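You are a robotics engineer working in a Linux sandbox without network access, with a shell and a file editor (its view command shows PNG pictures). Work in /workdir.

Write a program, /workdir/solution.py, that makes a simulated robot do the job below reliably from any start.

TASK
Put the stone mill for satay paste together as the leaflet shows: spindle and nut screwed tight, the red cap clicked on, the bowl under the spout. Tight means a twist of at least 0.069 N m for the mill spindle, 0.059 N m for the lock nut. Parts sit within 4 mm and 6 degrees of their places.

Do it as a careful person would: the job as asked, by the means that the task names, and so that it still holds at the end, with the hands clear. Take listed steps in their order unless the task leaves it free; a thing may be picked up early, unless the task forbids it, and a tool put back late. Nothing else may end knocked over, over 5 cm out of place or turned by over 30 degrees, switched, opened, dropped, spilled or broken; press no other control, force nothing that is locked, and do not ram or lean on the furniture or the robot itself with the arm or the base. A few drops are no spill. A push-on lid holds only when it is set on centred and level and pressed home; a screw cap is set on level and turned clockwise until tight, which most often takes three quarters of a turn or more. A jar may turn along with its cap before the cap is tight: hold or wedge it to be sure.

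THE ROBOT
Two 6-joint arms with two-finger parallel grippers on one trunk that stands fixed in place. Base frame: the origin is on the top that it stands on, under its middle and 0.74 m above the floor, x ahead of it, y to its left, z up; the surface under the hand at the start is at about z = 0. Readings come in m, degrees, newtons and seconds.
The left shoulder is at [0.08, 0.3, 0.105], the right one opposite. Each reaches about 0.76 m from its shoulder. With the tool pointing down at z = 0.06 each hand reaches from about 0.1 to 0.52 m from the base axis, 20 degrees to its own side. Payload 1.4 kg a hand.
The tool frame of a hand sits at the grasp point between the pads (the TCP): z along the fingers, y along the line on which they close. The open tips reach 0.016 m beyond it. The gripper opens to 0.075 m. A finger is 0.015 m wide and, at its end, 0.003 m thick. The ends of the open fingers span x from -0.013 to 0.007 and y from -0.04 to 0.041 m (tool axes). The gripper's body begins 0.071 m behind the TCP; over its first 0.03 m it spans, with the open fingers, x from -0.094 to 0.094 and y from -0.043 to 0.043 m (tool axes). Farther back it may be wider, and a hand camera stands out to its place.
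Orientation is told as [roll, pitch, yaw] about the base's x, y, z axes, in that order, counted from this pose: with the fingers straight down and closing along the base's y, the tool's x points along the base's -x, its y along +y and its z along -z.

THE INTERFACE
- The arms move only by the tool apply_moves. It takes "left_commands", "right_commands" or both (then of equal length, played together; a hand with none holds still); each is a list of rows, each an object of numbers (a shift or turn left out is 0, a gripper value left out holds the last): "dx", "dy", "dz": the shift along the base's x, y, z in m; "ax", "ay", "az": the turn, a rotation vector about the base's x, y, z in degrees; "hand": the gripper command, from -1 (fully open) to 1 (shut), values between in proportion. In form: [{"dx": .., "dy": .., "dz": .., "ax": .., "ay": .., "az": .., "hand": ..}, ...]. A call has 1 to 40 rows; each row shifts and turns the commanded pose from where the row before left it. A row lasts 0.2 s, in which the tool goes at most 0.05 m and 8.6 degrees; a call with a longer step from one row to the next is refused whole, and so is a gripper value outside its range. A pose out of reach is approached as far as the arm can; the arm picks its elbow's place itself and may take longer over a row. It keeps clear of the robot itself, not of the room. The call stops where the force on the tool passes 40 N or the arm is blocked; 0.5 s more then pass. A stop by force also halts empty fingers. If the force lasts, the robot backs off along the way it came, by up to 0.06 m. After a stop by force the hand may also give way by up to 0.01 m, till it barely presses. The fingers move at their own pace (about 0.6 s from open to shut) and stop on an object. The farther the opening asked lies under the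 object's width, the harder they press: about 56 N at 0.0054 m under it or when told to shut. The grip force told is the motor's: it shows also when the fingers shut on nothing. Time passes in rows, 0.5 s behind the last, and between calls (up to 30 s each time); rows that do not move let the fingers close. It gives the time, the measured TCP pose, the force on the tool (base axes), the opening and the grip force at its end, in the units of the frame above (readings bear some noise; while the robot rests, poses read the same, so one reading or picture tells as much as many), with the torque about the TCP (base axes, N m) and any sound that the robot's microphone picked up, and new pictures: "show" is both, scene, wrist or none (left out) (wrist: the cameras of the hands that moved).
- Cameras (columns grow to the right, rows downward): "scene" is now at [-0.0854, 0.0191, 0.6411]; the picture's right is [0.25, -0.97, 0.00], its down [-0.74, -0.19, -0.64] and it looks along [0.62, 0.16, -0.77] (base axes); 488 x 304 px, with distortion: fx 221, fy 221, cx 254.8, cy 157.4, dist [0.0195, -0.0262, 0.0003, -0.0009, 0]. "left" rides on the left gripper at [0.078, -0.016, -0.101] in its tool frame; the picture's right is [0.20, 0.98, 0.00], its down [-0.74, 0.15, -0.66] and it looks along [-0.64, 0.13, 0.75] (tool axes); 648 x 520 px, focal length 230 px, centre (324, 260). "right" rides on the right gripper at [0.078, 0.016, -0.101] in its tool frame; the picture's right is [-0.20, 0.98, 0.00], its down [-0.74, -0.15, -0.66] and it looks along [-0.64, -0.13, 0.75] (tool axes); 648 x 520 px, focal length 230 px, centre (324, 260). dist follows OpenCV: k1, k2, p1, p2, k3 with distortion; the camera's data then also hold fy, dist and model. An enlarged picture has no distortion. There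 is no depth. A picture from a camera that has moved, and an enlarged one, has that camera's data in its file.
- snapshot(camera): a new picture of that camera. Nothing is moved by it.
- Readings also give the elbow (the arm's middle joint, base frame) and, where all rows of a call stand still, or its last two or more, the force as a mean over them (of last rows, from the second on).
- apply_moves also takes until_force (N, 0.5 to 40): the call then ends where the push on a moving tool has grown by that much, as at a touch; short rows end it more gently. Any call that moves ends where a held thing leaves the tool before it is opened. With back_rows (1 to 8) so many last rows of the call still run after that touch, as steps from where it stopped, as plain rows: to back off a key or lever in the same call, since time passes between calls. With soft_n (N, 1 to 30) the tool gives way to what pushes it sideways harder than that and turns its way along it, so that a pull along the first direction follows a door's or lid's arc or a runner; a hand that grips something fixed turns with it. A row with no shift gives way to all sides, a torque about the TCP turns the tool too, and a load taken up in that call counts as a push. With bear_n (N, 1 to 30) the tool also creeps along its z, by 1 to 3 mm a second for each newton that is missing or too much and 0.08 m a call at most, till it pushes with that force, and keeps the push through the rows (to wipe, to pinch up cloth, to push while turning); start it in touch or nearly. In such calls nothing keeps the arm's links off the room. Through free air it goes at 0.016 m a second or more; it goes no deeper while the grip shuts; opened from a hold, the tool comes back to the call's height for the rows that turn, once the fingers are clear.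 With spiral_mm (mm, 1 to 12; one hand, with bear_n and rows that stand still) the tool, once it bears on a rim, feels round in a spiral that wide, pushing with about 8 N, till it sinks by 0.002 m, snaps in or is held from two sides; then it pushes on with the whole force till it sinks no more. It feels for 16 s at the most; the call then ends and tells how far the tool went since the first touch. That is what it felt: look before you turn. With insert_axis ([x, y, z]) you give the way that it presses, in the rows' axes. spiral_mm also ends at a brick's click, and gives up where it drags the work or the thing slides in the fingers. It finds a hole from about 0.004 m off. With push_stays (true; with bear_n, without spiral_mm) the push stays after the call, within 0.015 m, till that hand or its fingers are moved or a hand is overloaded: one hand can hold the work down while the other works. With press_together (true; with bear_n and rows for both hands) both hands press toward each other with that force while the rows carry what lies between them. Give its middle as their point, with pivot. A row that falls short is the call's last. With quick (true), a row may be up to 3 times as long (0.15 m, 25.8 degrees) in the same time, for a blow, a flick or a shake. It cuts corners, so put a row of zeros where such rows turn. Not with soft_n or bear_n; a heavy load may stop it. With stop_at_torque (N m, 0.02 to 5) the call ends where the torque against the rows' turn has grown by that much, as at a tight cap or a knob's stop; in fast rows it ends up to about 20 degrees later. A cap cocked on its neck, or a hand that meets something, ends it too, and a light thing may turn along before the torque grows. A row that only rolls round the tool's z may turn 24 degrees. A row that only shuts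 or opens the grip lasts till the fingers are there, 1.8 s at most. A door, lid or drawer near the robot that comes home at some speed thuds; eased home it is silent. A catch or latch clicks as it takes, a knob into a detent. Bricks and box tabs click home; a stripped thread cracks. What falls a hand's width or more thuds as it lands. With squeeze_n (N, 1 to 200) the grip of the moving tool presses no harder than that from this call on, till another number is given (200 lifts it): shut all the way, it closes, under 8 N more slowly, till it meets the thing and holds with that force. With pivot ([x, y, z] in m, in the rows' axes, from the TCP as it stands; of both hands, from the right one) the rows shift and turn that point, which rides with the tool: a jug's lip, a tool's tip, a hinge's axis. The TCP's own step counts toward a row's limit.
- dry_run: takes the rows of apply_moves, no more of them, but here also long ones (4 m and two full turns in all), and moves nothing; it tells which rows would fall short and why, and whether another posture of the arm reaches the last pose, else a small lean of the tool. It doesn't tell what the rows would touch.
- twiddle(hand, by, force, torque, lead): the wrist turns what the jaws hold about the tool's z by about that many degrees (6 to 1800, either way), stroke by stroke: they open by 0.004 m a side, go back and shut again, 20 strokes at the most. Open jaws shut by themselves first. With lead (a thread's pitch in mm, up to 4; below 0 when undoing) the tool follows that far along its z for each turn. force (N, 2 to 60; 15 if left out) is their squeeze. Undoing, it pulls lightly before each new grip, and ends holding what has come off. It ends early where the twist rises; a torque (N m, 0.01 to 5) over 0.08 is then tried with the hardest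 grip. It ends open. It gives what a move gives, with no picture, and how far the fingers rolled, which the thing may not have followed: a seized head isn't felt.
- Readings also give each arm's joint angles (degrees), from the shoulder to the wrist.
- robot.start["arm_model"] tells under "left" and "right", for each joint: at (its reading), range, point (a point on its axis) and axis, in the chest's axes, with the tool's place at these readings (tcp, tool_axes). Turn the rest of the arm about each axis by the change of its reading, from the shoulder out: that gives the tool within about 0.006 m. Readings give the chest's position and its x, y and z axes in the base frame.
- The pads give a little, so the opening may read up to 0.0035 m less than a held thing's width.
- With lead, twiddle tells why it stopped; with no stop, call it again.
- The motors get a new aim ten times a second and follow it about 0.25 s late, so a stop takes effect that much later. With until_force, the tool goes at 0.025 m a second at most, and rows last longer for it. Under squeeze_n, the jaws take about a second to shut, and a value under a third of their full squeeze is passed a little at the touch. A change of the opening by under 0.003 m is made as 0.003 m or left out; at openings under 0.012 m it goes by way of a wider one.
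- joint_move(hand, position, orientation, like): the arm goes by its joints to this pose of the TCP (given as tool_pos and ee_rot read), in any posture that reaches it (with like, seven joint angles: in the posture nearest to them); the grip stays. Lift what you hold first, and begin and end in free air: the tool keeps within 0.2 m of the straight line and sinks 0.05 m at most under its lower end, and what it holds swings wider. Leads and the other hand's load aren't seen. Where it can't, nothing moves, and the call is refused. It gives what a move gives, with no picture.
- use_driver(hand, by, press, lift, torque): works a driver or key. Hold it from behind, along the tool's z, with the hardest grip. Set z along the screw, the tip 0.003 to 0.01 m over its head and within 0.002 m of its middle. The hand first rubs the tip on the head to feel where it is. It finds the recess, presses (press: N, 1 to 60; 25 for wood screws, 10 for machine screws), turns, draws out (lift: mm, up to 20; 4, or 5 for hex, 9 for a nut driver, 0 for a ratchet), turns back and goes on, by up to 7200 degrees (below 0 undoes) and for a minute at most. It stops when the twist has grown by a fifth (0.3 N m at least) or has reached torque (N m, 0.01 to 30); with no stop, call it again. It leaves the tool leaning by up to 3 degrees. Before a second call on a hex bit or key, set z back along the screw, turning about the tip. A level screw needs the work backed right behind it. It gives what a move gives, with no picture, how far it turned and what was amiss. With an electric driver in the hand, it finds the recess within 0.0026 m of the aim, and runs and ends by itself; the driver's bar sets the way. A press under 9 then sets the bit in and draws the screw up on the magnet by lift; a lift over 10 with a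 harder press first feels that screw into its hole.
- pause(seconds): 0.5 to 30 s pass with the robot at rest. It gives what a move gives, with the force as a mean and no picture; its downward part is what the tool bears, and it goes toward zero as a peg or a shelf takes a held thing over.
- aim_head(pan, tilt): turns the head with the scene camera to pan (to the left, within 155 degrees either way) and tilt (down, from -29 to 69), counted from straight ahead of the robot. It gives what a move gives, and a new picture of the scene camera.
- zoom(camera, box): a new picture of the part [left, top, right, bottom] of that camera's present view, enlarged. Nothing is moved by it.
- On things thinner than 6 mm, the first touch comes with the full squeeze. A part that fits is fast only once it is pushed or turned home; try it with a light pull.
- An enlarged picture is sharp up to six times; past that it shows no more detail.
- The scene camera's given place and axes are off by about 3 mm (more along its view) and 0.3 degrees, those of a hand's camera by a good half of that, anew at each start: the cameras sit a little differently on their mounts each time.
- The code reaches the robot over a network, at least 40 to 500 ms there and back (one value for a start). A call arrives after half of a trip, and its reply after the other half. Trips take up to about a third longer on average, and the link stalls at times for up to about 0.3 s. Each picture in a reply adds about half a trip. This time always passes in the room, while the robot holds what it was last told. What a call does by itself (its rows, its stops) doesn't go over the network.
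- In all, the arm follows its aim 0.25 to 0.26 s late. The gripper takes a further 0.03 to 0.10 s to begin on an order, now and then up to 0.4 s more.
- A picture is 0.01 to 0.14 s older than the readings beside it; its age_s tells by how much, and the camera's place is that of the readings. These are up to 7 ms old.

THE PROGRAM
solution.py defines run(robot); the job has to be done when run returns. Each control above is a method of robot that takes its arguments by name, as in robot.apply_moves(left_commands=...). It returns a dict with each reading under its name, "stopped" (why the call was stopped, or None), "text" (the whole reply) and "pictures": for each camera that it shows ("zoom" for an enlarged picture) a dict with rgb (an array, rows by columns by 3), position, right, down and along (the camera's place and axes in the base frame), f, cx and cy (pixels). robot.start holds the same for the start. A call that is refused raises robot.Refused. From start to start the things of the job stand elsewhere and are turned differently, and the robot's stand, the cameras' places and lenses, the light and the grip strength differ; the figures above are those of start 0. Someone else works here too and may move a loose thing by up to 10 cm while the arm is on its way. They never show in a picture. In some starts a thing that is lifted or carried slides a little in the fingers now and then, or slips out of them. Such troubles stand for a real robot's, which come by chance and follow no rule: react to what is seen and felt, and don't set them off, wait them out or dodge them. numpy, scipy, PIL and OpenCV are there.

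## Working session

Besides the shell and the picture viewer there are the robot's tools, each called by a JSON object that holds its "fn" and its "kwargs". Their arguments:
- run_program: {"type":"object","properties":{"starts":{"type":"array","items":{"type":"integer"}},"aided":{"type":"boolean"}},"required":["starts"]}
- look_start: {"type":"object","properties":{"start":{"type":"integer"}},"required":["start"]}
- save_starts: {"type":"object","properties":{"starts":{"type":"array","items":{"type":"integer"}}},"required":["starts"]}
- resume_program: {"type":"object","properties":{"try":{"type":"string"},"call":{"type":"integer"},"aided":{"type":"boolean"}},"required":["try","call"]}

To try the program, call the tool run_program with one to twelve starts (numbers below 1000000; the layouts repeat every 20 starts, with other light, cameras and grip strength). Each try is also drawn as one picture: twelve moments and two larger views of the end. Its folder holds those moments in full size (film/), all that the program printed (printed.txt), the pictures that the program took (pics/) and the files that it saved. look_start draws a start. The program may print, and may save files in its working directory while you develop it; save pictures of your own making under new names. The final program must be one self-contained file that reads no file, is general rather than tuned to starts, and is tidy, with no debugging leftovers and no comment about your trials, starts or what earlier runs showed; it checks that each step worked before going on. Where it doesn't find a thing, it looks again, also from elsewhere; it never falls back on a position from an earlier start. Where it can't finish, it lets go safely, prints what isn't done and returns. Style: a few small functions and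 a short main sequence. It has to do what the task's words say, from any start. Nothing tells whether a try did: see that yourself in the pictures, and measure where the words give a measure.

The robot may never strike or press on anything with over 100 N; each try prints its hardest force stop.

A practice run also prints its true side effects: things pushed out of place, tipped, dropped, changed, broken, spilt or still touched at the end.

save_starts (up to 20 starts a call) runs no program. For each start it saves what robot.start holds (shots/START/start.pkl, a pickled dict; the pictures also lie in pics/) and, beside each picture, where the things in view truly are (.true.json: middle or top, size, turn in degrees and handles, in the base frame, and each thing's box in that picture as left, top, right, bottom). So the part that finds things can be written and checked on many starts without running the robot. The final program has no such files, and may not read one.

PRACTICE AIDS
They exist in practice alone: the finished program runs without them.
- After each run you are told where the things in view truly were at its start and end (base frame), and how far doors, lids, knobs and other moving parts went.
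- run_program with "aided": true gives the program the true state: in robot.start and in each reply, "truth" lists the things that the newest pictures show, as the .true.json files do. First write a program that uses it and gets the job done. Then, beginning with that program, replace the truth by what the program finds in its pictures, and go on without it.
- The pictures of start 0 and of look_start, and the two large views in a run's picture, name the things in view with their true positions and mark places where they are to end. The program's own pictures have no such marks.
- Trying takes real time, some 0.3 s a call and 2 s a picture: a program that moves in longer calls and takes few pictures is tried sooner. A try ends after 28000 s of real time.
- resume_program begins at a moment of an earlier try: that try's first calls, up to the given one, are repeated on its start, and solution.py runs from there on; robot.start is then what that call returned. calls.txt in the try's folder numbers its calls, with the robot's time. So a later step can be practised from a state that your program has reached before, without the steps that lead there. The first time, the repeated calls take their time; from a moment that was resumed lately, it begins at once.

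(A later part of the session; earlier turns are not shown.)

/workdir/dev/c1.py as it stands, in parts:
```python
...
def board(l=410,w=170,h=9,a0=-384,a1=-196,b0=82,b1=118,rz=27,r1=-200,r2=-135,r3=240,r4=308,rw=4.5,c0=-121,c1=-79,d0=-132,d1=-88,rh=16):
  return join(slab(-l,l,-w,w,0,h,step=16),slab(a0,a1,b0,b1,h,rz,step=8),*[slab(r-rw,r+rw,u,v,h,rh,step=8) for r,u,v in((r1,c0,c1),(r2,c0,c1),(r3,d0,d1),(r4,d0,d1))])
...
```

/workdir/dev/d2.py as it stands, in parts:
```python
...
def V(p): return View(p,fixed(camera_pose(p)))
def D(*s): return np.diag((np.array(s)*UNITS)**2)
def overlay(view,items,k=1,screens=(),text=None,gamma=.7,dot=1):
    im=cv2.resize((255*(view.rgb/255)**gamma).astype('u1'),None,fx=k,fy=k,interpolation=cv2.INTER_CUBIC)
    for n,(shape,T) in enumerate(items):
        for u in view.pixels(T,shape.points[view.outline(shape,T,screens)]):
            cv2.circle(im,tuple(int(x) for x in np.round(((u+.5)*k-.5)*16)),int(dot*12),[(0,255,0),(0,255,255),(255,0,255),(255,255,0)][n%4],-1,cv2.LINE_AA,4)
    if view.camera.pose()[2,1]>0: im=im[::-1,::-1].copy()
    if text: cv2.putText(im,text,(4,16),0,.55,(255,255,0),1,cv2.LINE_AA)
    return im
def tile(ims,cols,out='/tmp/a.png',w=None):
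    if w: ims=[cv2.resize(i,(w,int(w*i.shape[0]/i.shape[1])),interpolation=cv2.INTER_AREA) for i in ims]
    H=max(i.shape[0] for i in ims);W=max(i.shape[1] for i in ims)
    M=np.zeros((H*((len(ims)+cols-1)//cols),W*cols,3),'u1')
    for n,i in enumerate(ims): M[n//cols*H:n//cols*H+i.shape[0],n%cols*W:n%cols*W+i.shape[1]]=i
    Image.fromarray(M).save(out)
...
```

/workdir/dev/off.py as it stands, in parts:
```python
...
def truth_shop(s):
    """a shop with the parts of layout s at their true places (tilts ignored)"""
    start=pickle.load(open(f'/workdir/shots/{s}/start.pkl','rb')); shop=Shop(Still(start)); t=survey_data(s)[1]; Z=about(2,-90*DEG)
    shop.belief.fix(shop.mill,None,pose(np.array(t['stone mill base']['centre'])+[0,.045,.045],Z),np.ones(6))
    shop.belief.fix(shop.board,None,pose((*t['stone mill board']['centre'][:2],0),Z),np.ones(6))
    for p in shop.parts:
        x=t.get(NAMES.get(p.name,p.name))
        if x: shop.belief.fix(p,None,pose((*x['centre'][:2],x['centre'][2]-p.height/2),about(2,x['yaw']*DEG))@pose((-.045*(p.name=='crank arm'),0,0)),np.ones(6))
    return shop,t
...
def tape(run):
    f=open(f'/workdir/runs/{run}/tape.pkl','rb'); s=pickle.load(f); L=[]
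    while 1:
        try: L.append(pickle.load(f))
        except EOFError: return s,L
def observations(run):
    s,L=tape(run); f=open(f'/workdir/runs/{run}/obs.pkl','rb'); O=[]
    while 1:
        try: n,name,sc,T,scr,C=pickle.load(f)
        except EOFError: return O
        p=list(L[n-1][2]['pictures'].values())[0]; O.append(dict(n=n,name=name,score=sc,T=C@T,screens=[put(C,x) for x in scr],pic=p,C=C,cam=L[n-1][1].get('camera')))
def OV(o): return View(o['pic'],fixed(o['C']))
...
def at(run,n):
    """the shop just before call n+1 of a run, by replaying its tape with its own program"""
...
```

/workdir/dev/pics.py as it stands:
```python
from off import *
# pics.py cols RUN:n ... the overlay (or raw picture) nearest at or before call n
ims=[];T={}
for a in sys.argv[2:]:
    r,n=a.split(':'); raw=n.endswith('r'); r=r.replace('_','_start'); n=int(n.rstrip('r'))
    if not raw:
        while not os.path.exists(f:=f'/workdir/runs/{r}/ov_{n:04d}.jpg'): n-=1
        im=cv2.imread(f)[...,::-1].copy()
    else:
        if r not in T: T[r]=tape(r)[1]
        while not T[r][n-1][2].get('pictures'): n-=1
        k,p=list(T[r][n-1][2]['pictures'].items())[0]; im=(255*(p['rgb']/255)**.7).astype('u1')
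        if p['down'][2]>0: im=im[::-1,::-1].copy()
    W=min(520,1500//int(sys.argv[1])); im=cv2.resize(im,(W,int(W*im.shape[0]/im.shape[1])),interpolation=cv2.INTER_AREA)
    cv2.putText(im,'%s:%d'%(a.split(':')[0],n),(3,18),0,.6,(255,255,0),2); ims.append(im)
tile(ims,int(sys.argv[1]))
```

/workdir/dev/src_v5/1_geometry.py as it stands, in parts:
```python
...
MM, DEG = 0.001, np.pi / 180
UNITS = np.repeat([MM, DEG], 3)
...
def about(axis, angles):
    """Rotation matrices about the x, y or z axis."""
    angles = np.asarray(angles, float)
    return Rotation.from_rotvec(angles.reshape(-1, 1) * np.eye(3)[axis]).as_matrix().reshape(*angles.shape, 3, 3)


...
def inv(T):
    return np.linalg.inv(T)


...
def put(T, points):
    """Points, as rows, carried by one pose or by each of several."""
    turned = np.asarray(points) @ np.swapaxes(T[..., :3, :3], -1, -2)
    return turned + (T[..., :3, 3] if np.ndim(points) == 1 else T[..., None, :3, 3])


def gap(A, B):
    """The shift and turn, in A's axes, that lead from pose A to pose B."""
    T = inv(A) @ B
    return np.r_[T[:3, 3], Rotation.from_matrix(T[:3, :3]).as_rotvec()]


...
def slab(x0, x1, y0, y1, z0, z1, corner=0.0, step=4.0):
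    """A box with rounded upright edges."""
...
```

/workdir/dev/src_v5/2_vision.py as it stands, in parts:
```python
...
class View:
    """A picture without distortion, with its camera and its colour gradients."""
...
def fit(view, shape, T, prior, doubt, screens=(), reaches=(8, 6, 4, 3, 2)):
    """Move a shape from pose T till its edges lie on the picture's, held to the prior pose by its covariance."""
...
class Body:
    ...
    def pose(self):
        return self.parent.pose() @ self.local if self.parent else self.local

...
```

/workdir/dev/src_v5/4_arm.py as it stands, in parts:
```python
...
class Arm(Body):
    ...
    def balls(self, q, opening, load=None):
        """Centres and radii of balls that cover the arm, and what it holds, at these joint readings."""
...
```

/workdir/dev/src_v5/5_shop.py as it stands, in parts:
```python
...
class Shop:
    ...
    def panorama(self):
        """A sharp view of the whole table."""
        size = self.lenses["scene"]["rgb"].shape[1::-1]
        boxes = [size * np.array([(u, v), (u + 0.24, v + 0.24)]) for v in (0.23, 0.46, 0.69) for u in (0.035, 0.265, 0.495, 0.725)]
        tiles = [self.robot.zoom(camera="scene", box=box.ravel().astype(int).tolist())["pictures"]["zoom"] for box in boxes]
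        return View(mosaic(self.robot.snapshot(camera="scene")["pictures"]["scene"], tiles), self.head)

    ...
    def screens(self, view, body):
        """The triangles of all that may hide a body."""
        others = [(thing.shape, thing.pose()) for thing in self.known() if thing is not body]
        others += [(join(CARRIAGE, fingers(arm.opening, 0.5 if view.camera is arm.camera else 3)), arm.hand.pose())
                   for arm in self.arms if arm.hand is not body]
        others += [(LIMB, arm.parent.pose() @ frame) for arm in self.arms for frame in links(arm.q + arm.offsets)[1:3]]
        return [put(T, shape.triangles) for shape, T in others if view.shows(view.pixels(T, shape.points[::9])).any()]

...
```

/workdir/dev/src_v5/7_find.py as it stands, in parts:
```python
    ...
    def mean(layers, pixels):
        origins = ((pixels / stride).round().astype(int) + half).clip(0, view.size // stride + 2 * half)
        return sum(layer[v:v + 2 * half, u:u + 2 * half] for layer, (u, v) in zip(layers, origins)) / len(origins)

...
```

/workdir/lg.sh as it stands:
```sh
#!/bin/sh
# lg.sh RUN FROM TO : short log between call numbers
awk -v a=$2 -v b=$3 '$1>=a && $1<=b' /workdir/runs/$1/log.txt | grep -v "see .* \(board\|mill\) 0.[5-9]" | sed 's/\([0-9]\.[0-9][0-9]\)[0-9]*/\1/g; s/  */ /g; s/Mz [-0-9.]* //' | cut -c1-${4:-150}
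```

```bash
cd /workdir && export OMP_NUM_THREADS=1 OPENBLAS_NUM_THREADS=1; ./lg.sh 030_start57 860 925 150 | grep -v " mill \| board " | head -60; python3 dev/pics.py 3 030_57:863r 030_57:864r 030_57:900r 030_57:906r 030_57:914r 030_57:953r
```

```text
860 1341s mv l 20 [ -2.74 301.74 166.94] p [404.5 328.1 395.3] F [1.1, -0.7, 2.1] o 39.5 0.0 
861 1341s see scene f1243 upper stone 0.76 [ 0.16 0.02 0. -0. -0. 0.04] 
861 1341s see scene f1243 crank arm 0.83 [-0.06 0.21 0.09 0.07 0.21 -0.03] 
861 1341s see scene f1243 lock nut 0.74 [-0.02 0.03 0.01 -0.01 -0. -0.01] 
861 1341s TRUTH upper stone [0.41, 0.02, 0.12] -91.0 0 belief [413.65 28.07 123.39] out -0.6 spin -1.7
861 1341s TRUTH crank arm [0.41, -0.02, 0.18] -95.0 2 belief [410.5 -17.72 181.66] out 0.3 spin -4.2
861 1341s TRUTH lock nut [0.41, 0.02, 0.17] 106.0 0 belief [413.42 28.08 171.75] out -0.2 spin 28.8
861 1341s SAVED p7 call 861
862 1346s mv r 20 [ 105.05 234.87 -271.04] p [506.6 -98.1 134.4] F [-8.3, -3.7, -3.5] o 21.0 0.1 
863 1346s LOOK crank grip right 6 6 0.81 24
864 1346s MATCH right crank grip 0.86 25
864 1346s see right f700 crank grip 0.92 [ 0.54 -0.41 -0.05 0.91 0.87 8.71] 
864 1346s FOUND crank grip 0.86 25 [562.48 -21.23 26.28] tilt 46 None
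865 1353s mv r 20 [-104.44 -233.28 262.76] p [ 403.3 -330.6 395.9] F [1.2, 0.4, 1.3] o 21.0 0.0 
866 1353s see scene f1243 crank grip 0.92 [ 0.23 -0.25 -0.41 0.24 0.36 0.45] 
866 1353s TRUTH crank grip [0.56, -0.02, 0.02] -79.0 48 belief [562.61 -20.8 25.76] out -150.5 spin -176.9
896 1353s PLAN crank grip right cost 8.2 lean 75 [ 19.64 39.29 133.63 42.36 28.98 4.86] seat
897 1360s mv r 1 [0. 0. 0.] p [ 402.5 -330.4 395.9] F [1.4, -0.7, 1.1] o 45.9 0.2 
898 1365s mv r 20 [ 170.72 281.49 -317.85] p [573.5 -53.1 80.9] F [-12.2, -2.5, -3.1] o 45.9 0.1 
900 1365s see right f700 crank grip 0.88 [-1.15 0.13 0.05 0.09 0.3 1.91] 
901 1367s mv r 5 [ -5.19 12. -28.44] p [573.7 -37.7 64.4] F [5.3, 1.5, 3.7] o 45.9 0.0 
902 1368s mv r 3 [-4.29 -2.72 -9.57] p [568.6 -38.5 55.7] F [-2.2, -0.2, 0.8] o 45.9 0.0 
903 1369s mv r 3 [-0.2 -1.82 -2.27] p [569.3 -39.4 54.8] F [-1.2, -0.1, 2.4] o 45.9 0.1 
904 1370s mv r 3 [-0.59 -1.02 -1.4 ] p [567.9 -39.8 49.6] F [0.5, 0.5, 2.5] o 45.9 0.1 
905 1371s mv r 3 [ 0.25 -0.78 1.72] p [564.2 -42. 46.3] F [-3.9, -1.9, -0.3] o 45.9 0.1 
906 1373s mv r 3 [2.47 0.54 3.68] p [564.7 -41.5 46.6] F [-2.0, -0.8, 0.7] o 45.9 0.1 
907 1374s mv r 3 [1.81 0.2 2.92] p [566.1 -42.2 47.2] F [-5.5, -1.4, -0.8] o 45.9 0.1 
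908 1374s see right f700 crank grip 0.41 [-0.57 -0.86 -0.4 -0.19 -0.02 -0.31] 
909 1375s mv r 4 [ -1.81 7.69 -11.27] p [569.9 -35.9 41.6] F [3.6, 1.6, 1.2] o 45.9 0.1 
910 1376s mv r 3 [-4.48 1.12 -4.54] p [563.8 -34.8 32.7] F [-8.7, -2.4, -0.8] o 45.9 0.1 
911 1378s mv r 3 [0.35 0.21 2.26] p [562.8 -34.3 33. ] F [-2.8, -2.3, 0.3] o 45.9 0.0 
912 1379s mv r 3 [ 0.9 -0.12 1.76] p [562.8 -34.5 34.4] F [-2.8, -1.2, 0.1] o 45.9 0.1 
913 1380s mv r 3 [ 0.9 -0.01 0.92] p [564.6 -34.8 36.5] F [-2.8, -0.4, -0.6] o 45.9 0.1 
914 1380s see right f700 crank grip 0.29 [-0. 0. 0. -0. 0. -0.] MISS
915 1381s mv r 3 [-0.31 0.29 -0.57] p [566.3 -33.3 35.6] F [1.9, -0.1, 1.8] o 45.9 0.1 
916 1382s mv r 3 [-1.6 -0.97 0.26] p [563. -35.3 32.7] F [1.1, 0.4, 0.7] o 45.9 0.2 
917 1384s mv r 3 [0.91 0.55 2.26] p [563.2 -34.7 35.3] F [-2.8, -0.6, -0.3] o 45.9 0.0 
918 1385s mv r 3 [0.66 0.11 0.38] p [563.9 -34.7 34.8] F [0.0, -0.4, 0.0] o 45.9 0.0 
919 1386s mv r 3 [0.24 0.11 0.68] p [563.7 -34.3 34.8] F [-1.1, 0.2, -0.5] o 45.9 0.0 
920 1387s mv r 3 [ 0.36 -0.13 0.68] p [563.7 -34.4 34.7] F [1.6, 0.7, -0.3] o 45.9 0.1 
921 1388s mv r 3 [ 0.3 -0.05 0.61] p [562.9 -33.7 34.8] F [-7.8, -2.2, -1.0] o 45.9 0.0 
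922 1390s mv r 1 [0. 0. 0.] {'squeeze_n': 40} p [564.1 -33.7 39.3] F [-2.2, -0.8, -0.5] o 0.0 39.5 
922 1390s crank grip: the fingers missed it
923 1391s mv r 1 [ 1.16 -0.02 4.51] p [564.8 -33.9 40.8] F [-2.5, -0.7, -0.4] o 0.0 39.4 
924 1392s mv r 1 [0. 0. 0.] p [563.9 -32.9 39.6] F [-5.5, -2.8, -0.9] o 12.9 0.0 
925 1393s mv r 1 [0. 0. 0.] p [564.7 -34.1 39.9] F [0.8, 1.1, -0.5] o 12.9 0.1 
```

View /tmp/a.png

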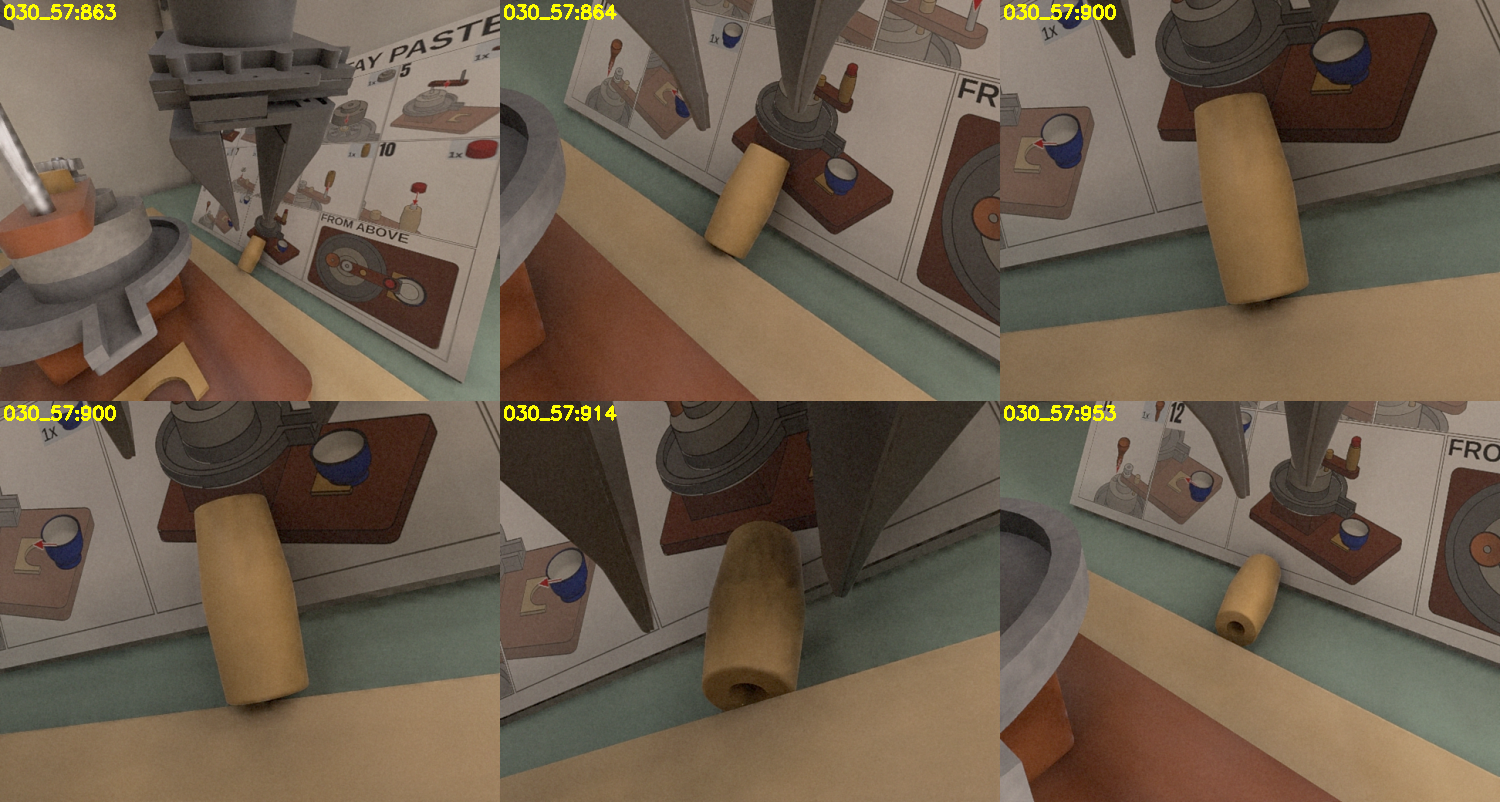

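```bash
cd /workdir/dev && export OMP_NUM_THREADS=1 OPENBLAS_NUM_THREADS=1; python3 - <<'E'
from off import *
for run,a,b in (('030_start57',860,960),('030_start77',950,1150)):
  s,L=tape(run); last=None
  for n in range(a,b):
    t={x['name']:x for x in L[n-1][2].get('truth',[])}
    cur=[(t[k]['centre'],t[k]['yaw'],t[k]['tilt']) for k in ('crank grip','stone mill leaflet') if k in t]
    if len(cur)==2 and cur!=last: print(n,cur); last=cur
E
cd ..; ./lg.sh 030_start77 987 1001 150 | grep -v " mill \| board " | head -30;  ./lg.sh 030_start77 1125 1150 150 | grep -v " mill \| board " | head -40; ls -d runs/*start17 runs/*start37 runs/*start57 runs/*start77
```

```text
862 [([0.562, -0.024, 0.025], -79.0, 48), ([0.669, -0.015, 0.133], -90.0, 0)]
901 [([0.566, -0.024, 0.023], -81.0, 57), ([0.676, -0.012, 0.133], -89.0, 0)]
902 [([0.566, -0.024, 0.022], -81.0, 61), ([0.679, -0.011, 0.133], -89.0, 0)]
903 [([0.566, -0.024, 0.022], -82.0, 62), ([0.679, -0.011, 0.133], -89.0, 0)]
904 [([0.565, -0.024, 0.02], -83.0, 68), ([0.681, -0.011, 0.133], -88.0, 0)]
906 [([0.565, -0.024, 0.02], -83.0, 69), ([0.681, -0.011, 0.133], -88.0, 0)]
907 [([0.566, -0.024, 0.019], -84.0, 69), ([0.682, -0.011, 0.133], -88.0, 0)]
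909 [([0.566, -0.024, 0.018], -86.0, 75), ([0.684, -0.01, 0.133], -88.0, 0)]
910 [([0.566, -0.024, 0.017], -86.0, 76), ([0.685, -0.01, 0.133], -88.0, 0)]
915 [([0.566, -0.024, 0.017], -86.0, 77), ([0.685, -0.01, 0.133], -88.0, 0)]
922 [([0.57, -0.011, 0.012], -66.0, 89), ([0.692, -0.006, 0.133], -90.0, 0)]
953 [([0.562, -0.024, 0.025], -79.0, 47), ([0.669, -0.015, 0.133], -90.0, 0)]
994 [([0.563, -0.024, 0.024], -79.0, 50), ([0.671, -0.013, 0.133], -90.0, 0)]
995 [([0.564, -0.024, 0.024], -79.0, 51), ([0.671, -0.013, 0.133], -90.0, 0)]
996 [([0.564, -0.024, 0.024], -79.0, 51), ([0.672, -0.013, 0.133], -90.0, 0)]
998 [([0.564, -0.024, 0.024], -79.0, 51), ([0.673, -0.013, 0.133], -90.0, 0)]
1000 [([0.564, -0.024, 0.024], -79.0, 51), ([0.676, -0.011, 0.133], -90.0, 0)]
1020 [([0.566, -0.025, 0.023], -75.0, 57), ([0.676, -0.011, 0.133], -90.0, 0)]
1141 [([0.564, -0.026, 0.023], -74.0, 57), ([0.676, -0.011, 0.133], -90.0, 0)]
1142 [([0.564, -0.026, 0.064], -75.0, 58), ([0.676, -0.011, 0.133], -90.0, 0)]
1143 [([0.565, -0.026, 0.072], -75.0, 57), ([0.676, -0.011, 0.133], -90.0, 0)]
1144 [([0.407, -0.068, 0.272], -22.0, 3), ([0.676, -0.011, 0.133], -90.0, 0)]
1148 [([0.404, -0.066, 0.25], -21.0, 2), ([0.676, -0.011, 0.133], -90.0, 0)]
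1149 [([0.405, -0.066, 0.249], -21.0, 2), ([0.676, -0.011, 0.133], -90.0, 0)]
987 1721s PLAN crank grip right cost 8.2 lean 82 [ 18.7 45.92 116.66 61.7 31.9 7.4 ] seat
988 1736s mv r 1 [0. 0. 0.] p [ 401.8 -329.7 391. ] F [-0.3, 0.9, -1.0] o 45.5 0.1 
989 1741s mv r 21 [ 171.39 279.38 -315.93] p [573.4 -52.5 80.2] F [-9.0, -2.4, -1.0] o 45.5 0.1 
991 1741s see right f700 crank grip 0.81 [ 0.01 -0.74 0.07 0.19 -0.06 -3.19] 
992 1744s mv r 5 [ -7.71 12.71 -28.46] p [565.6 -39. 53.3] F [-0.5, -0.7, 0.1] o 45.5 0.0 
993 1744s see right f700 crank grip 0.76 [-1.61 -0.04 -0.09 -0.47 0.72 -2.33] 
994 1746s mv r 4 [ -4.79 7.19 -16.4 ] p [567.2 -34.4 48.8] F [1.8, -1.5, 3.1] o 45.5 0.1 
995 1747s mv r 3 [-5.09 2.1 -9.53] p [567.2 -34.3 48.1] F [0.7, -5.1, 6.0] o 45.5 0.0 
996 1749s mv r 3 [-4.45 1.77 -7.86] p [566.7 -34.1 47.5] F [2.4, -5.4, 6.6] o 45.2 0.0 
997 1750s mv r 3 [-3.51 1.4 -6.38] p [566.8 -34.2 46.8] F [1.1, -7.1, 6.5] o 45.5 0.1 
998 1752s mv r 3 [-3.57 1.45 -5.96] p [566.8 -34.4 44.1] F [0.6, -8.2, 7.0] o 45.5 0.2 
999 1753s mv r 3 [-3.58 1.57 -4.33] p [566.5 -34.2 43.7] F [2.5, -6.6, 7.3] o 45.2 0.2 
1000 1754s mv r 3 [-2.83 1.21 -3.41] p [558.5 -27.7 26.2] F [-2.1, -6.0, 8.5] o 45.2 0.2 
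1000 1754s crank grip: the arm does not get there
1001 1756s mv r 5 [ 0.01 -0.35 49.97] p [553.3 -37.3 27.9] F [-0.5, -4.2, -8.1] o 45.5 0.0 
1125 1927s PLAN crank grip right cost 14.5 lean 90 [ 18.38 43.76 121.34 56.6 31.57 9.1 ] seat
1126 1945s mv r 1 [0. 0. 0.] p [ 401. -330.8 393.5] F [-0.2, -0.7, -1.8] o 35.7 0.1 
1127 1951s mv r 24 [ 174.54 277.34 -320.81] p [577.6 -55.7 78.6] F [0.4, -1.1, 1.5] o 35.7 0.1 
1129 1951s see right f700 crank grip 0.87 [-2. 1.09 0. 1.11 1.43 -3.29] 
1130 1954s mv r 5 [ -9.3 14.19 -27.17] p [566.5 -40.2 49.8] F [-3.1, -1.4, -0.2] o 35.7 0.0 
1131 1955s mv r 3 [ 1.44 -1.04 1.3 ] p [568.4 -40.2 49.5] F [0.9, 0.6, 0.2] o 35.7 0.0 
1132 1956s mv r 3 [-0.07 -0.91 1.35] p [568.2 -41.8 46.1] F [8.8, 2.1, 0.3] o 35.7 0.1 
1133 1958s mv r 3 [0.07 0.18 3.2 ] p [566.7 -41.5 45.8] F [-1.0, -0.1, -1.1] o 35.7 0.0 
1134 1959s mv r 3 [ 0.97 -0. 3.37] p [568.1 -41. 50.4] F [-1.6, -0.6, -0.7] o 35.7 0.0 
1135 1959s see right f700 crank grip 0.90 [-0.25 0.46 0.23 0.25 0.16 -0.06] 
1136 1961s mv r 4 [ -3.42 6.78 -14.2 ] p [566.5 -34.5 44.3] F [0.5, 0.0, 0.3] o 35.7 0.1 
1137 1963s mv r 3 [-1.45 0.23 -6.48] p [565.3 -33.5 39.9] F [-0.5, -0.7, 0.4] o 35.7 0.1 
1138 1964s mv r 3 [-0.43 -0.5 -2.59] p [564.7 -34. 35.7] F [-1.5, -0.7, 0.5] o 35.7 0.0 
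1139 1964s see right f700 crank grip 0.85 [-0.03 -0.22 -0.73 0.15 0.04 -0.42] 
1140 1966s mv r 3 [-0.48 -0.23 -0.09] p [563.8 -34.2 35.4] F [-2.7, -0.5, 0.4] o 35.7 0.1 
1141 1968s mv r 1 [0. 0. 0.] {'squeeze_n': 40} p [562.9 -33.8 34.7] F [6.7, 1.9, -0.1] o 22.6 35.4 
1142 1970s mv r 7 [ 0.02 -0.33 49.98] p [562.3 -34.6 75.6] F [-0.8, -0.8, -1.1] o 22.6 35.1 
1143 1971s mv r 3 [0.51 0.38 7.26] p [563.2 -35. 83.7] F [1.0, -0.1, -0.5] o 22.6 34.6 
1144 1978s mv r 26 [-156.56 -46.09 179.12] p [407.9 -81.8 270.5] F [-0.1, 0.1, 2.2] o 22.6 34.7 
1147 1978s see right f493 crank grip 0.81 [-0.5 0.98 -0.85 0.22 0.11 0. ] 
1147 1978s see right f493 crank arm 0.91 [-0.78 -0.29 0.06 -0.32 0.03 -0.03] 
1147 1978s see scene f1100 crank arm 0.87 [ 0.02 0.05 -0.02 -0.02 -0.03 -0.04] 
1147 1978s see scene f1100 crank grip 0.89 [ 0.41 -1.35 0.51 0.02 -0.39 0.01] 
1148 1981s mv r 4 [ -1.23 1.32 -20.19] p [405.5 -80. 249.2] F [0.4, -1.1, 0.6] o 22.6 35.3 
1149 1982s mv r 3 [ 0.94 -0.38 0.88] p [405.9 -80.2 248.7] F [-0.9, -0.7, -0.3] o 22.6 34.8 
1150 1984s mv r 3 [ 0.54 -0.19 1.12] p [406.4 -80.5 249. ] F [-1.8, -0.1, -1.0] o 22.6 35.5 
runs/006_start17
runs/008_start17
runs/021_start37
runs/023_start57
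runs/024_start77
runs/029_start77
runs/030_start57
runs/030_start77
```

```bash
cd /workdir/dev && export OMP_NUM_THREADS=1 OPENBLAS_NUM_THREADS=1; cat > l1.py <<'E'
from off import *
for run,n in (('030_57',900),('030_57',901),('030_57',904),('030_57',910),('030_77',993),('030_77',996)):
    shop=at(run,n); arm=shop.arms[1]
    c,r=arm.balls(arm.q,arm.opening)
    T=shop.board.pose()@pose((0,.195,0),about(0,-35*DEG)); d=-put(inv(T),c)[:,1]-r
    k=np.argsort(d)[:4]; H=arm.hand.pose()
    print(run,n,'board',shop.board.pose()[:3,3]*1e3,'hand',H[:3,3]*1e3,'z',H[:3,2],'y',H[:3,1]); print('   ',[(np.round(put(inv(H),c[i])*1e3).tolist(),round(d[i]*1e3,1), round(c[i][2]*1e3)) for i in k])
E
python3 l1.py; ls ../runs/030_start57/film; python3 pics.py 2 030_57:863r 030_39:480r 030_39:898r 030_57:952r
```

```text
030_57 900 board [374.43 -13.36  -0.69] hand [571.23 -47.4   80.84] z [ 0.34  0.6  -0.73] y [-0.44  0.79  0.44]
    [([-3.0, -24.0, 15.0], np.float64(17.8), 61), ([-8.0, -25.0, 10.0], np.float64(18.7), 67), ([-0.0, -24.0, 15.0], np.float64(18.9), 60), ([3.0, -24.0, 15.0], np.float64(20.0), 58)]
030_57 901 board [374.43 -13.36  -0.69] hand [571.34 -31.95  64.3 ] z [ 0.34  0.62 -0.7 ] y [-0.46  0.76  0.46]
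    [([-3.0, -24.0, 15.0], np.float64(7.7), 45), ([-8.0, -25.0, 10.0], np.float64(8.6), 50), ([-0.0, -24.0, 15.0], np.float64(8.8), 43), ([3.0, -24.0, 15.0], np.float64(9.8), 41)]
030_57 904 board [374.43 -13.36  -0.69] hand [565.6  -34.18  49.4 ] z [ 0.31  0.62 -0.72] y [-0.45  0.76  0.46]
    [([-3.0, -24.0, 15.0], np.float64(4.0), 29), ([-8.0, -25.0, 10.0], np.float64(4.7), 35), ([-0.0, -24.0, 15.0], np.float64(5.2), 28), ([-76.0, -36.0, -68.0], np.float64(5.2), 121)]
030_57 910 board [374.36 -13.53  -0.69] hand [561.33 -28.85  33.34] z [ 0.32  0.61 -0.72] y [-0.44  0.77  0.46]
    [([-3.0, -24.0, 15.0], np.float64(-1.7), 13), ([-8.0, -25.0, 10.0], np.float64(-0.9), 19), ([-0.0, -24.0, 15.0], np.float64(-0.5), 12), ([-13.0, -26.0, 4.0], np.float64(0.3), 25)]
030_77 993 board [373.98 -12.74  -0.72] hand [564.34 -34.47  52.89] z [ 0.44  0.63 -0.64] y [-0.44  0.77  0.45]
    [([-3.0, -24.0, 15.0], np.float64(6.6), 34), ([-0.0, -24.0, 15.0], np.float64(7.5), 33), ([-8.0, -25.0, 10.0], np.float64(8.1), 40), ([3.0, -24.0, 15.0], np.float64(8.3), 31)]
030_77 996 board [373.98 -12.74  -0.72] hand [565.37 -29.62  47.22] z [ 0.46  0.6  -0.65] y [-0.43  0.79  0.43]
    [([-3.0, -24.0, 15.0], np.float64(2.9), 29), ([-0.0, -24.0, 15.0], np.float64(3.7), 28), ([3.0, -24.0, 15.0], np.float64(4.5), 26), ([-8.0, -25.0, 10.0], np.float64(4.5), 35)]
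00_0s.png
01_71s.png
02_112s.png
03_175s.png
04_283s.png
05_402s.png
06_626s.png
07_820s.png
08_1010s.png
09_1246s.png
10_1402s.png
11_1688s.png
```

```bash
cd /workdir/dev && export OMP_NUM_THREADS=1 OPENBLAS_NUM_THREADS=1; cat > l2.py <<'E'
from off import *
ims=[]
for run,n,lc in (('030_57',863,(.669,-.015)),('030_39',480,(.665,.041)),('030_39',898,(.665,.041)),('030_57',899,(.669,-.015))):
    shop=at(run,n+1); s,L=tape(run.replace('_','_start')); name,kw,r=L[n-1]; p=list(r['pictures'].values())[0]
    arm=[a for a in shop.arms if a.name==kw['camera']][0]
    view=View(p,arm.camera)
    B=pose((*lc,0),about(2,-90*DEG))
    items=[(slab(-210,210,0,3,0,320,step=5),B@pose((0,-.0965,0),about(0,-35*DEG))),(slab(-210,210,-96.5,96.5,0,265,step=8),B)]
    ims.append(overlay(view,items,1.4))
tile(ims,2)
E
python3 l2.py
```

```text
(no output)
```

View /tmp/a.png

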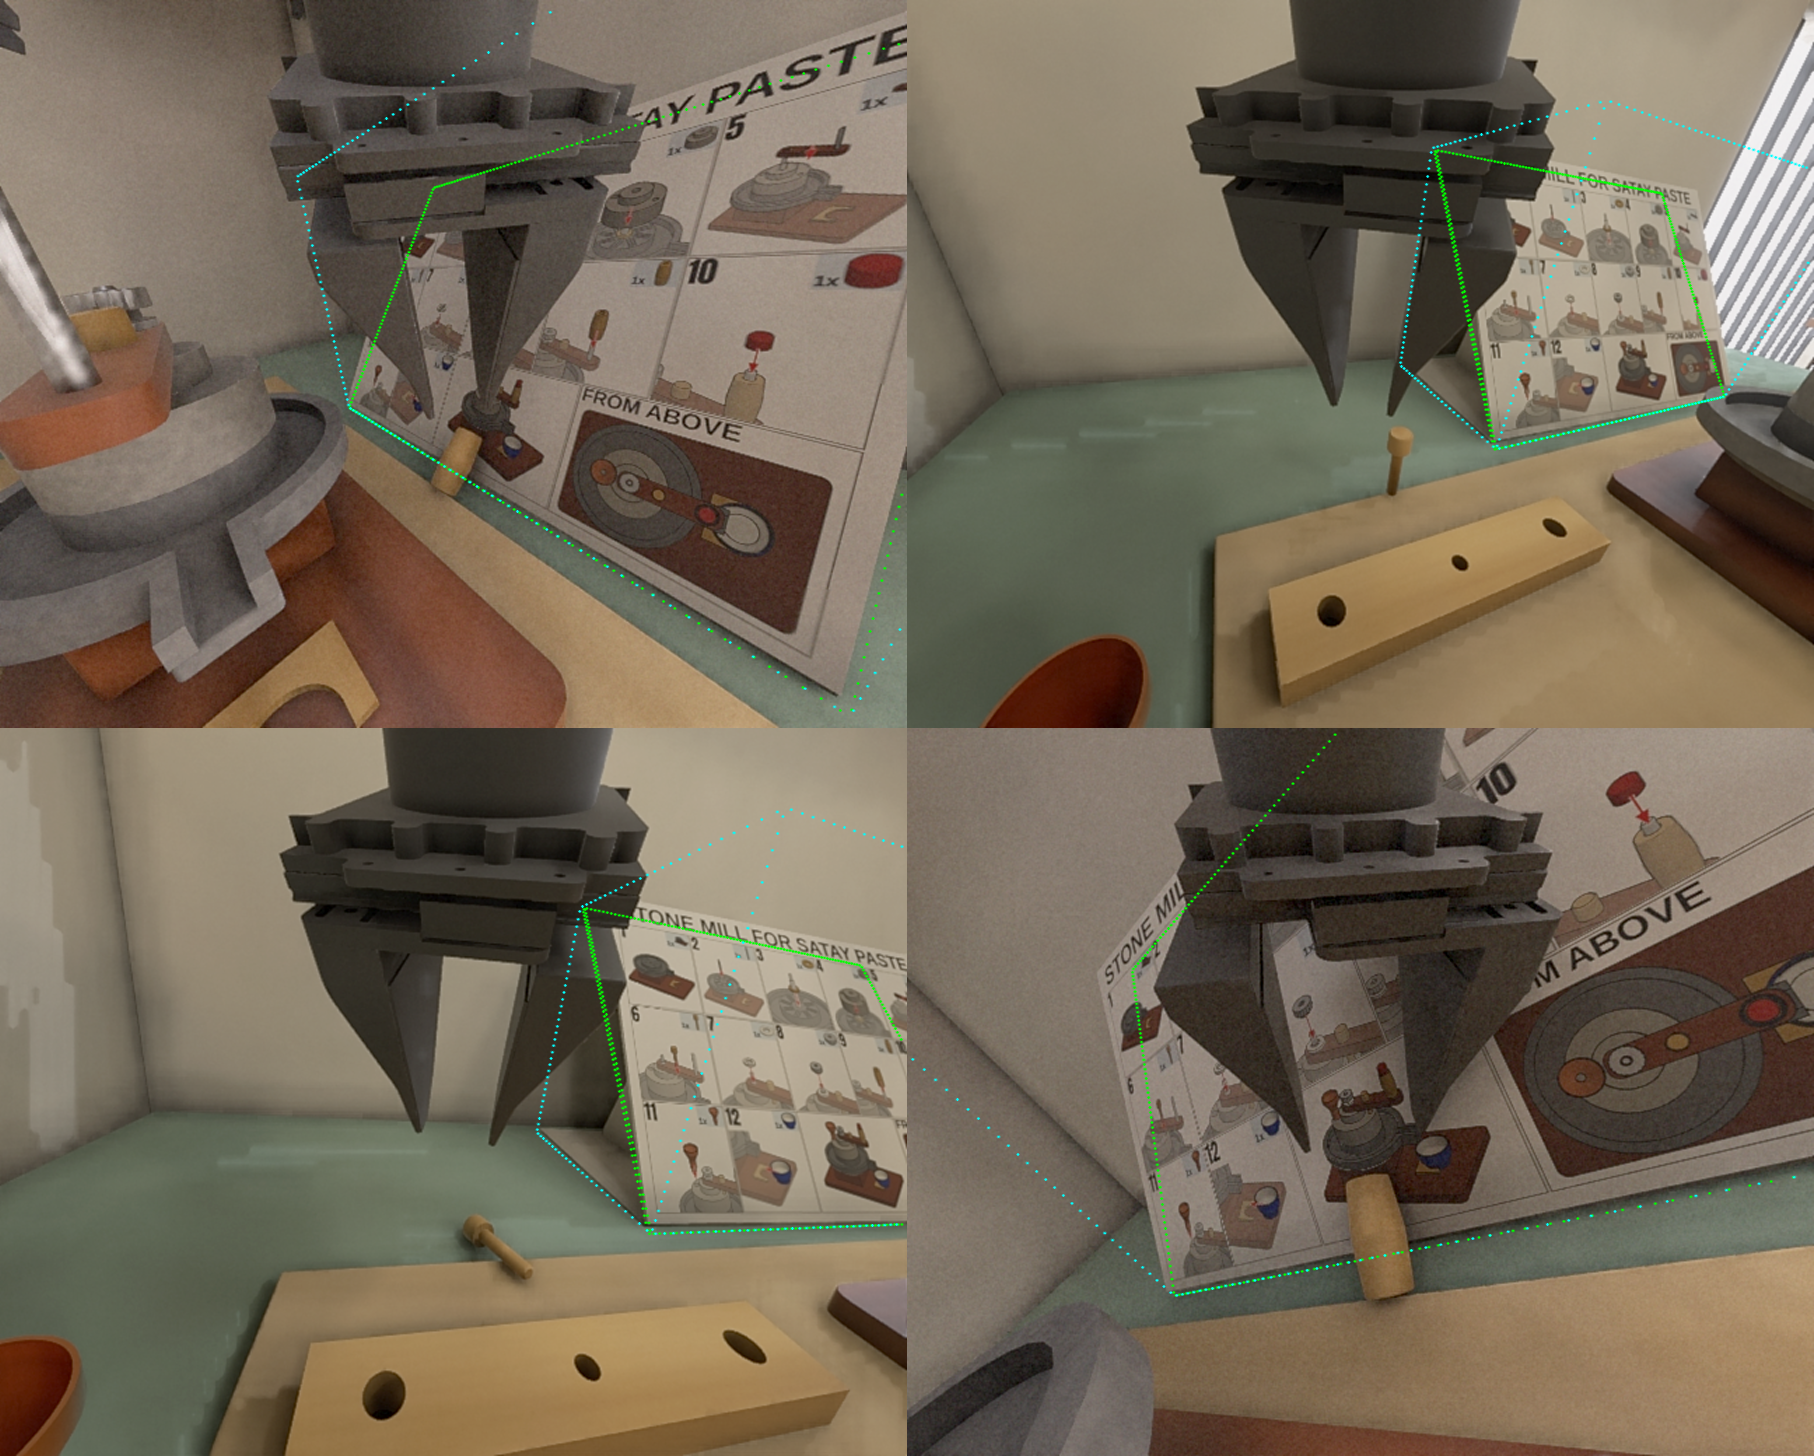

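```bash
cd /workdir/dev && export OMP_NUM_THREADS=1 OPENBLAS_NUM_THREADS=1; cat > l3.py <<'E'
from off import *
ims=[]; cases=[]
for run,n,lc,yaw in (('030_57',863,(.669,-.015),-90),('030_39',480,(.665,.041),-92),('030_39',898,(.665,.041),-92),('030_57',899,(.669,-.015),-90)):
    shop=at(run,n+1); s,L=tape(run.replace('_','_start')); name,kw,r=L[n-1]; p=list(r['pictures'].values())[0]
    arm=[a for a in shop.arms if a.name==kw['camera']][0]
    view=View(p,arm.camera); cases.append((view,pose((*lc,0),about(2,yaw*DEG)),shop.screens(view,None)))
res=[]
for lean in range(14,36,2):
  for H in (260,265):
    length=H/np.cos(lean*DEG); sh=slab(-210,210,0,1,0,length,step=5); sc=[]
    for view,B,scr in cases:
        T=B@pose((0,-.0965,0.002),about(0,-lean*DEG)); f=fit(view,sh,T,T,D(2,2,1,.3,.3,.5),scr,(10,8,6,4,3,2)); sc.append(f.score)
    res.append((np.mean(sc),lean,H,np.round(sc,2)))
for r in sorted(res,key=first)[::-1][:6]: print(r)
_,lean,H,_=max(res,key=first); sh=slab(-210,210,0,1,0,H/np.cos(lean*DEG),step=5)
for view,B,scr in cases:
    T=B@pose((0,-.0965,0.002),about(0,-lean*DEG)); f=fit(view,sh,T,T,D(2,2,1,1,.3,.5),scr,(10,8,6,4,3,2)); print(gap(T,f.pose)/UNITS); ims.append(overlay(view,[(sh,f.pose)],1.1))
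tile(ims,2)
E
python3 l3.py
```

```text
(np.float64(0.8347911629481677), 30, 260, array([0.84, 0.71, 0.85, 0.94]))
(np.float64(0.7947116711979036), 30, 265, array([0.88, 0.77, 0.82, 0.71]))
(np.float64(0.7861629277016897), 28, 265, array([0.86, 0.79, 0.76, 0.73]))
(np.float64(0.7514614600999688), 28, 260, array([0.83, 0.76, 0.69, 0.72]))
(np.float64(0.7365527836853594), 32, 260, array([0.81, 0.74, 0.77, 0.63]))
(np.float64(0.723782728163345), 32, 265, array([0.73, 0.74, 0.75, 0.68]))
[-2.64  0.87  2.45 -0.16 -0.02  0.77]
[ 3.84 -0.9   1.54 -0.44  0.23  0.23]
[ 3.13 -1.79  2.   -0.01 -0.06  0.19]
[-2.06 -0.11  3.02  0.35  0.06  0.7 ]
```

View /tmp/a.png

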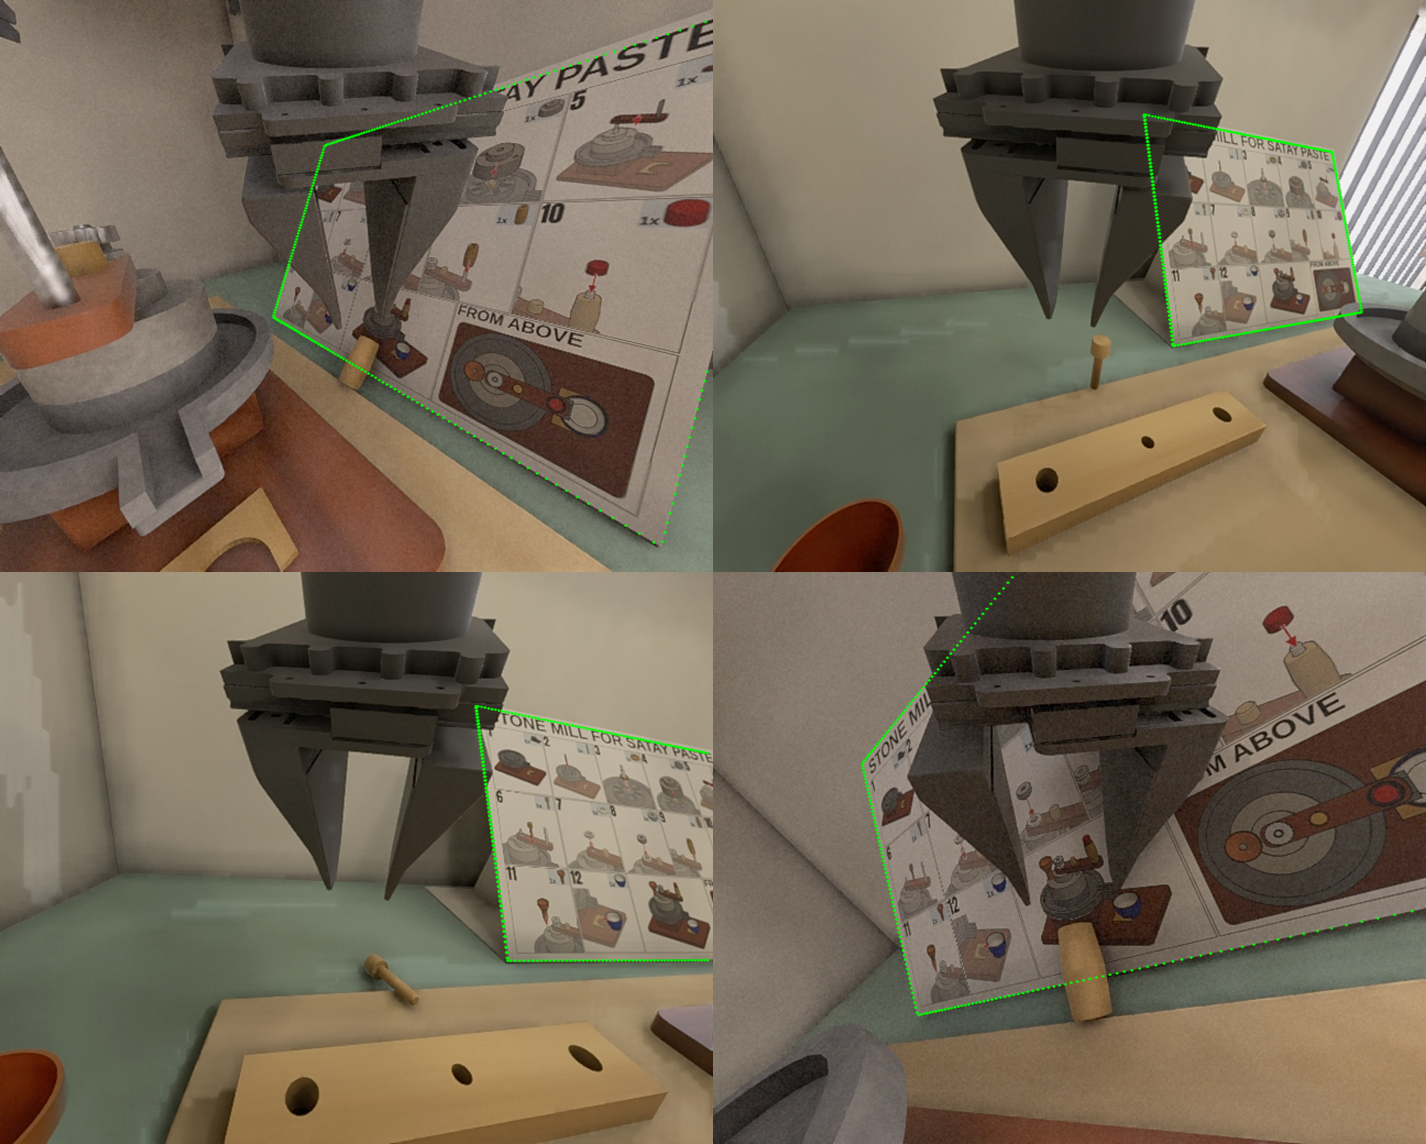

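```bash
cd /workdir/dev && export OMP_NUM_THREADS=1 OPENBLAS_NUM_THREADS=1; cat ed.py; cat m8.py; cat m9.py; cat > l4.py <<'E'
from off import *
# where is the wall?
ims=[]
for run,n in (('030_39',480),('030_39',898),('030_22',41),('030_34',41),('030_49',41),('030_27',41)):
    s,L=tape(run.replace('_','_start'))
    b=[x for x in s['truth'] if x['name']=='stone mill board'][0]['centre']; lf=[x for x in s['truth'] if x['name']=='stone mill leaflet'][0]['centre']
    p=[r['pictures']['scene'] for nm,kw,r in L if nm=='snapshot' and kw['camera']=='scene'][0]; view=V(p)
    B=pose((*b[:2],0),about(2,-90*DEG))
    ims.append(overlay(view,[(slab(-600,650,-330,390,-1,0,step=10),B),(slab(-210,210,0,1,0,300,step=10),pose((*lf[:2],0),about(2,-90*DEG))@pose((0,-.0965,.004),about(0,-30*DEG)))],1.6,text=run+str(b)))
tile(ims,2)
E
python3 l4.py
```

```text
def ed(f,*pairs):
    f='/workdir/'+f; s=open(f).read()
    for a,b in zip(pairs[::2],pairs[1::2]):
        assert s.count(a)==1,(f,a,s.count(a))
        s=s.replace(a,b)
    open(f,'w').write(s)
def fn(f,name,new):
    """replace a top-level function"""
    import re
    f='/workdir/'+f; s=open(f).read(); m=re.search(r'^def %s\(.*?(?=^\S|\Z)'%name,s,re.S|re.M); 
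    a=m.start(); b=re.search(r'^(def |class |# -|[A-Z_]+ = )|\Z',s[a+4:],re.M).start()+a+4
    open(f,'w').write(s[:a]+(new.strip('\n')+'\n\n\n' if new else '')+s[b:])
from off import *
import re
Arm.allows=lambda s,T: True
# replan from the exact states at the PLAN lines
for run in sys.argv[1:]:
    L=open(f'/workdir/runs/{run}/log.txt').read().split('\n'); out=[]
    for k in range(11):
        try: shop=state(run,'p%d'%k)
        except FileNotFoundError: break
        p=shop.parts[k]
        old=[l for l in L if 'PLAN '+p.name in l]
        if not old: continue
        n=int(old[0].split()[0]); f=[l for l in L if 'TRUTH '+p.name in l and int(l.split()[0])<=n][-1]
        c=np.array(re.search(r'belief \[(.*?)\]',f)[1].split(),float)*MM
        if not p.placed or p.pose()[2,2]<.97: continue
        p.local=pose(c-put(p.pose(),(.045*(p.name=='crank arm'),0,p.height/2)))@p.local
        m=re.search(r'(left|right) cost (\S+) lean (\S+)',old[0])
        c,a,h=plan(shop,p,p.pose(),p.seat)
        if not a: out.append(p.name.split()[-1]+' none'); continue
        g=inv(p.pose())@h; sp=SPINS[placing(shop,a,p,p.seat,g[None])[:,0].argmin()]
        sh=shop.shade(*a.balls(a.solve(p.seat.pose(sp)@g),p.width+.012),put(p.seat.pose(),rim(p)))
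        out.append('%s %s%s/%s>%s%.1f/%.0f s%.0f'%(p.name.split()[-1],m[1][0],m[2],m[3],a.name[0],c,np.arccos(-g[2,2])/DEG,sh*12))
    print(run[-2:],*out,sep='; ',flush=True)
from h4 import *
Arm.allows=lambda s,T: True
for s in map(int,sys.argv[1:]):
    shop,t,v=setup(s,True); out=[]
    for p in shop.parts:
        if p.placed:
            pts=put(p.pose(),p.shape.points); 
            for dz in np.arange(-8,20,.5)*MM:
                if shop.room(pts+(0,0,dz),p).min()>0: break
            if p.pose()[2,2]>.97: p.local=pose(p.local[:3,3],about(2,np.arctan2(*p.local[1::-1,0])))
            else: p.local=raised(p.local,dz)
            if p.pose()[2,2]>.97: p.local[2,3]=.009 if p is shop.spindle else max(0.0,.009*(shop.room(put(p.pose(),[(0,0,0)])*(1,1,0)+(0,0,.005))[0]<0)) if p.name not in('brass ring','white washer') else .016
    for p in shop.parts:
        if p.placed:
            t0=time.time(); c,a,h=plan(shop,p,p.pose(),p.seat); txt='%s t%.0f %s%.1f'%(p.name.split()[-1],np.arccos(p.pose()[2,2])/DEG,a.name[0] if a else '',c)
            if c>=8:
                r=route(shop,p); txt+=' relay(%s t%.0f: %.1f+%.1f %.0fs)'%(r.place/MM,np.arccos(r.turn[2,2])/DEG,plan(shop,p,p.pose(),r)[0],plan(shop,p,r.pose(),p.seat)[0],time.time()-t0)
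            if c>3 or p.pose()[2,2]<.97: out.append(txt)
        seated(shop,p)
    print(s,*out,sep='; ',flush=True)
```

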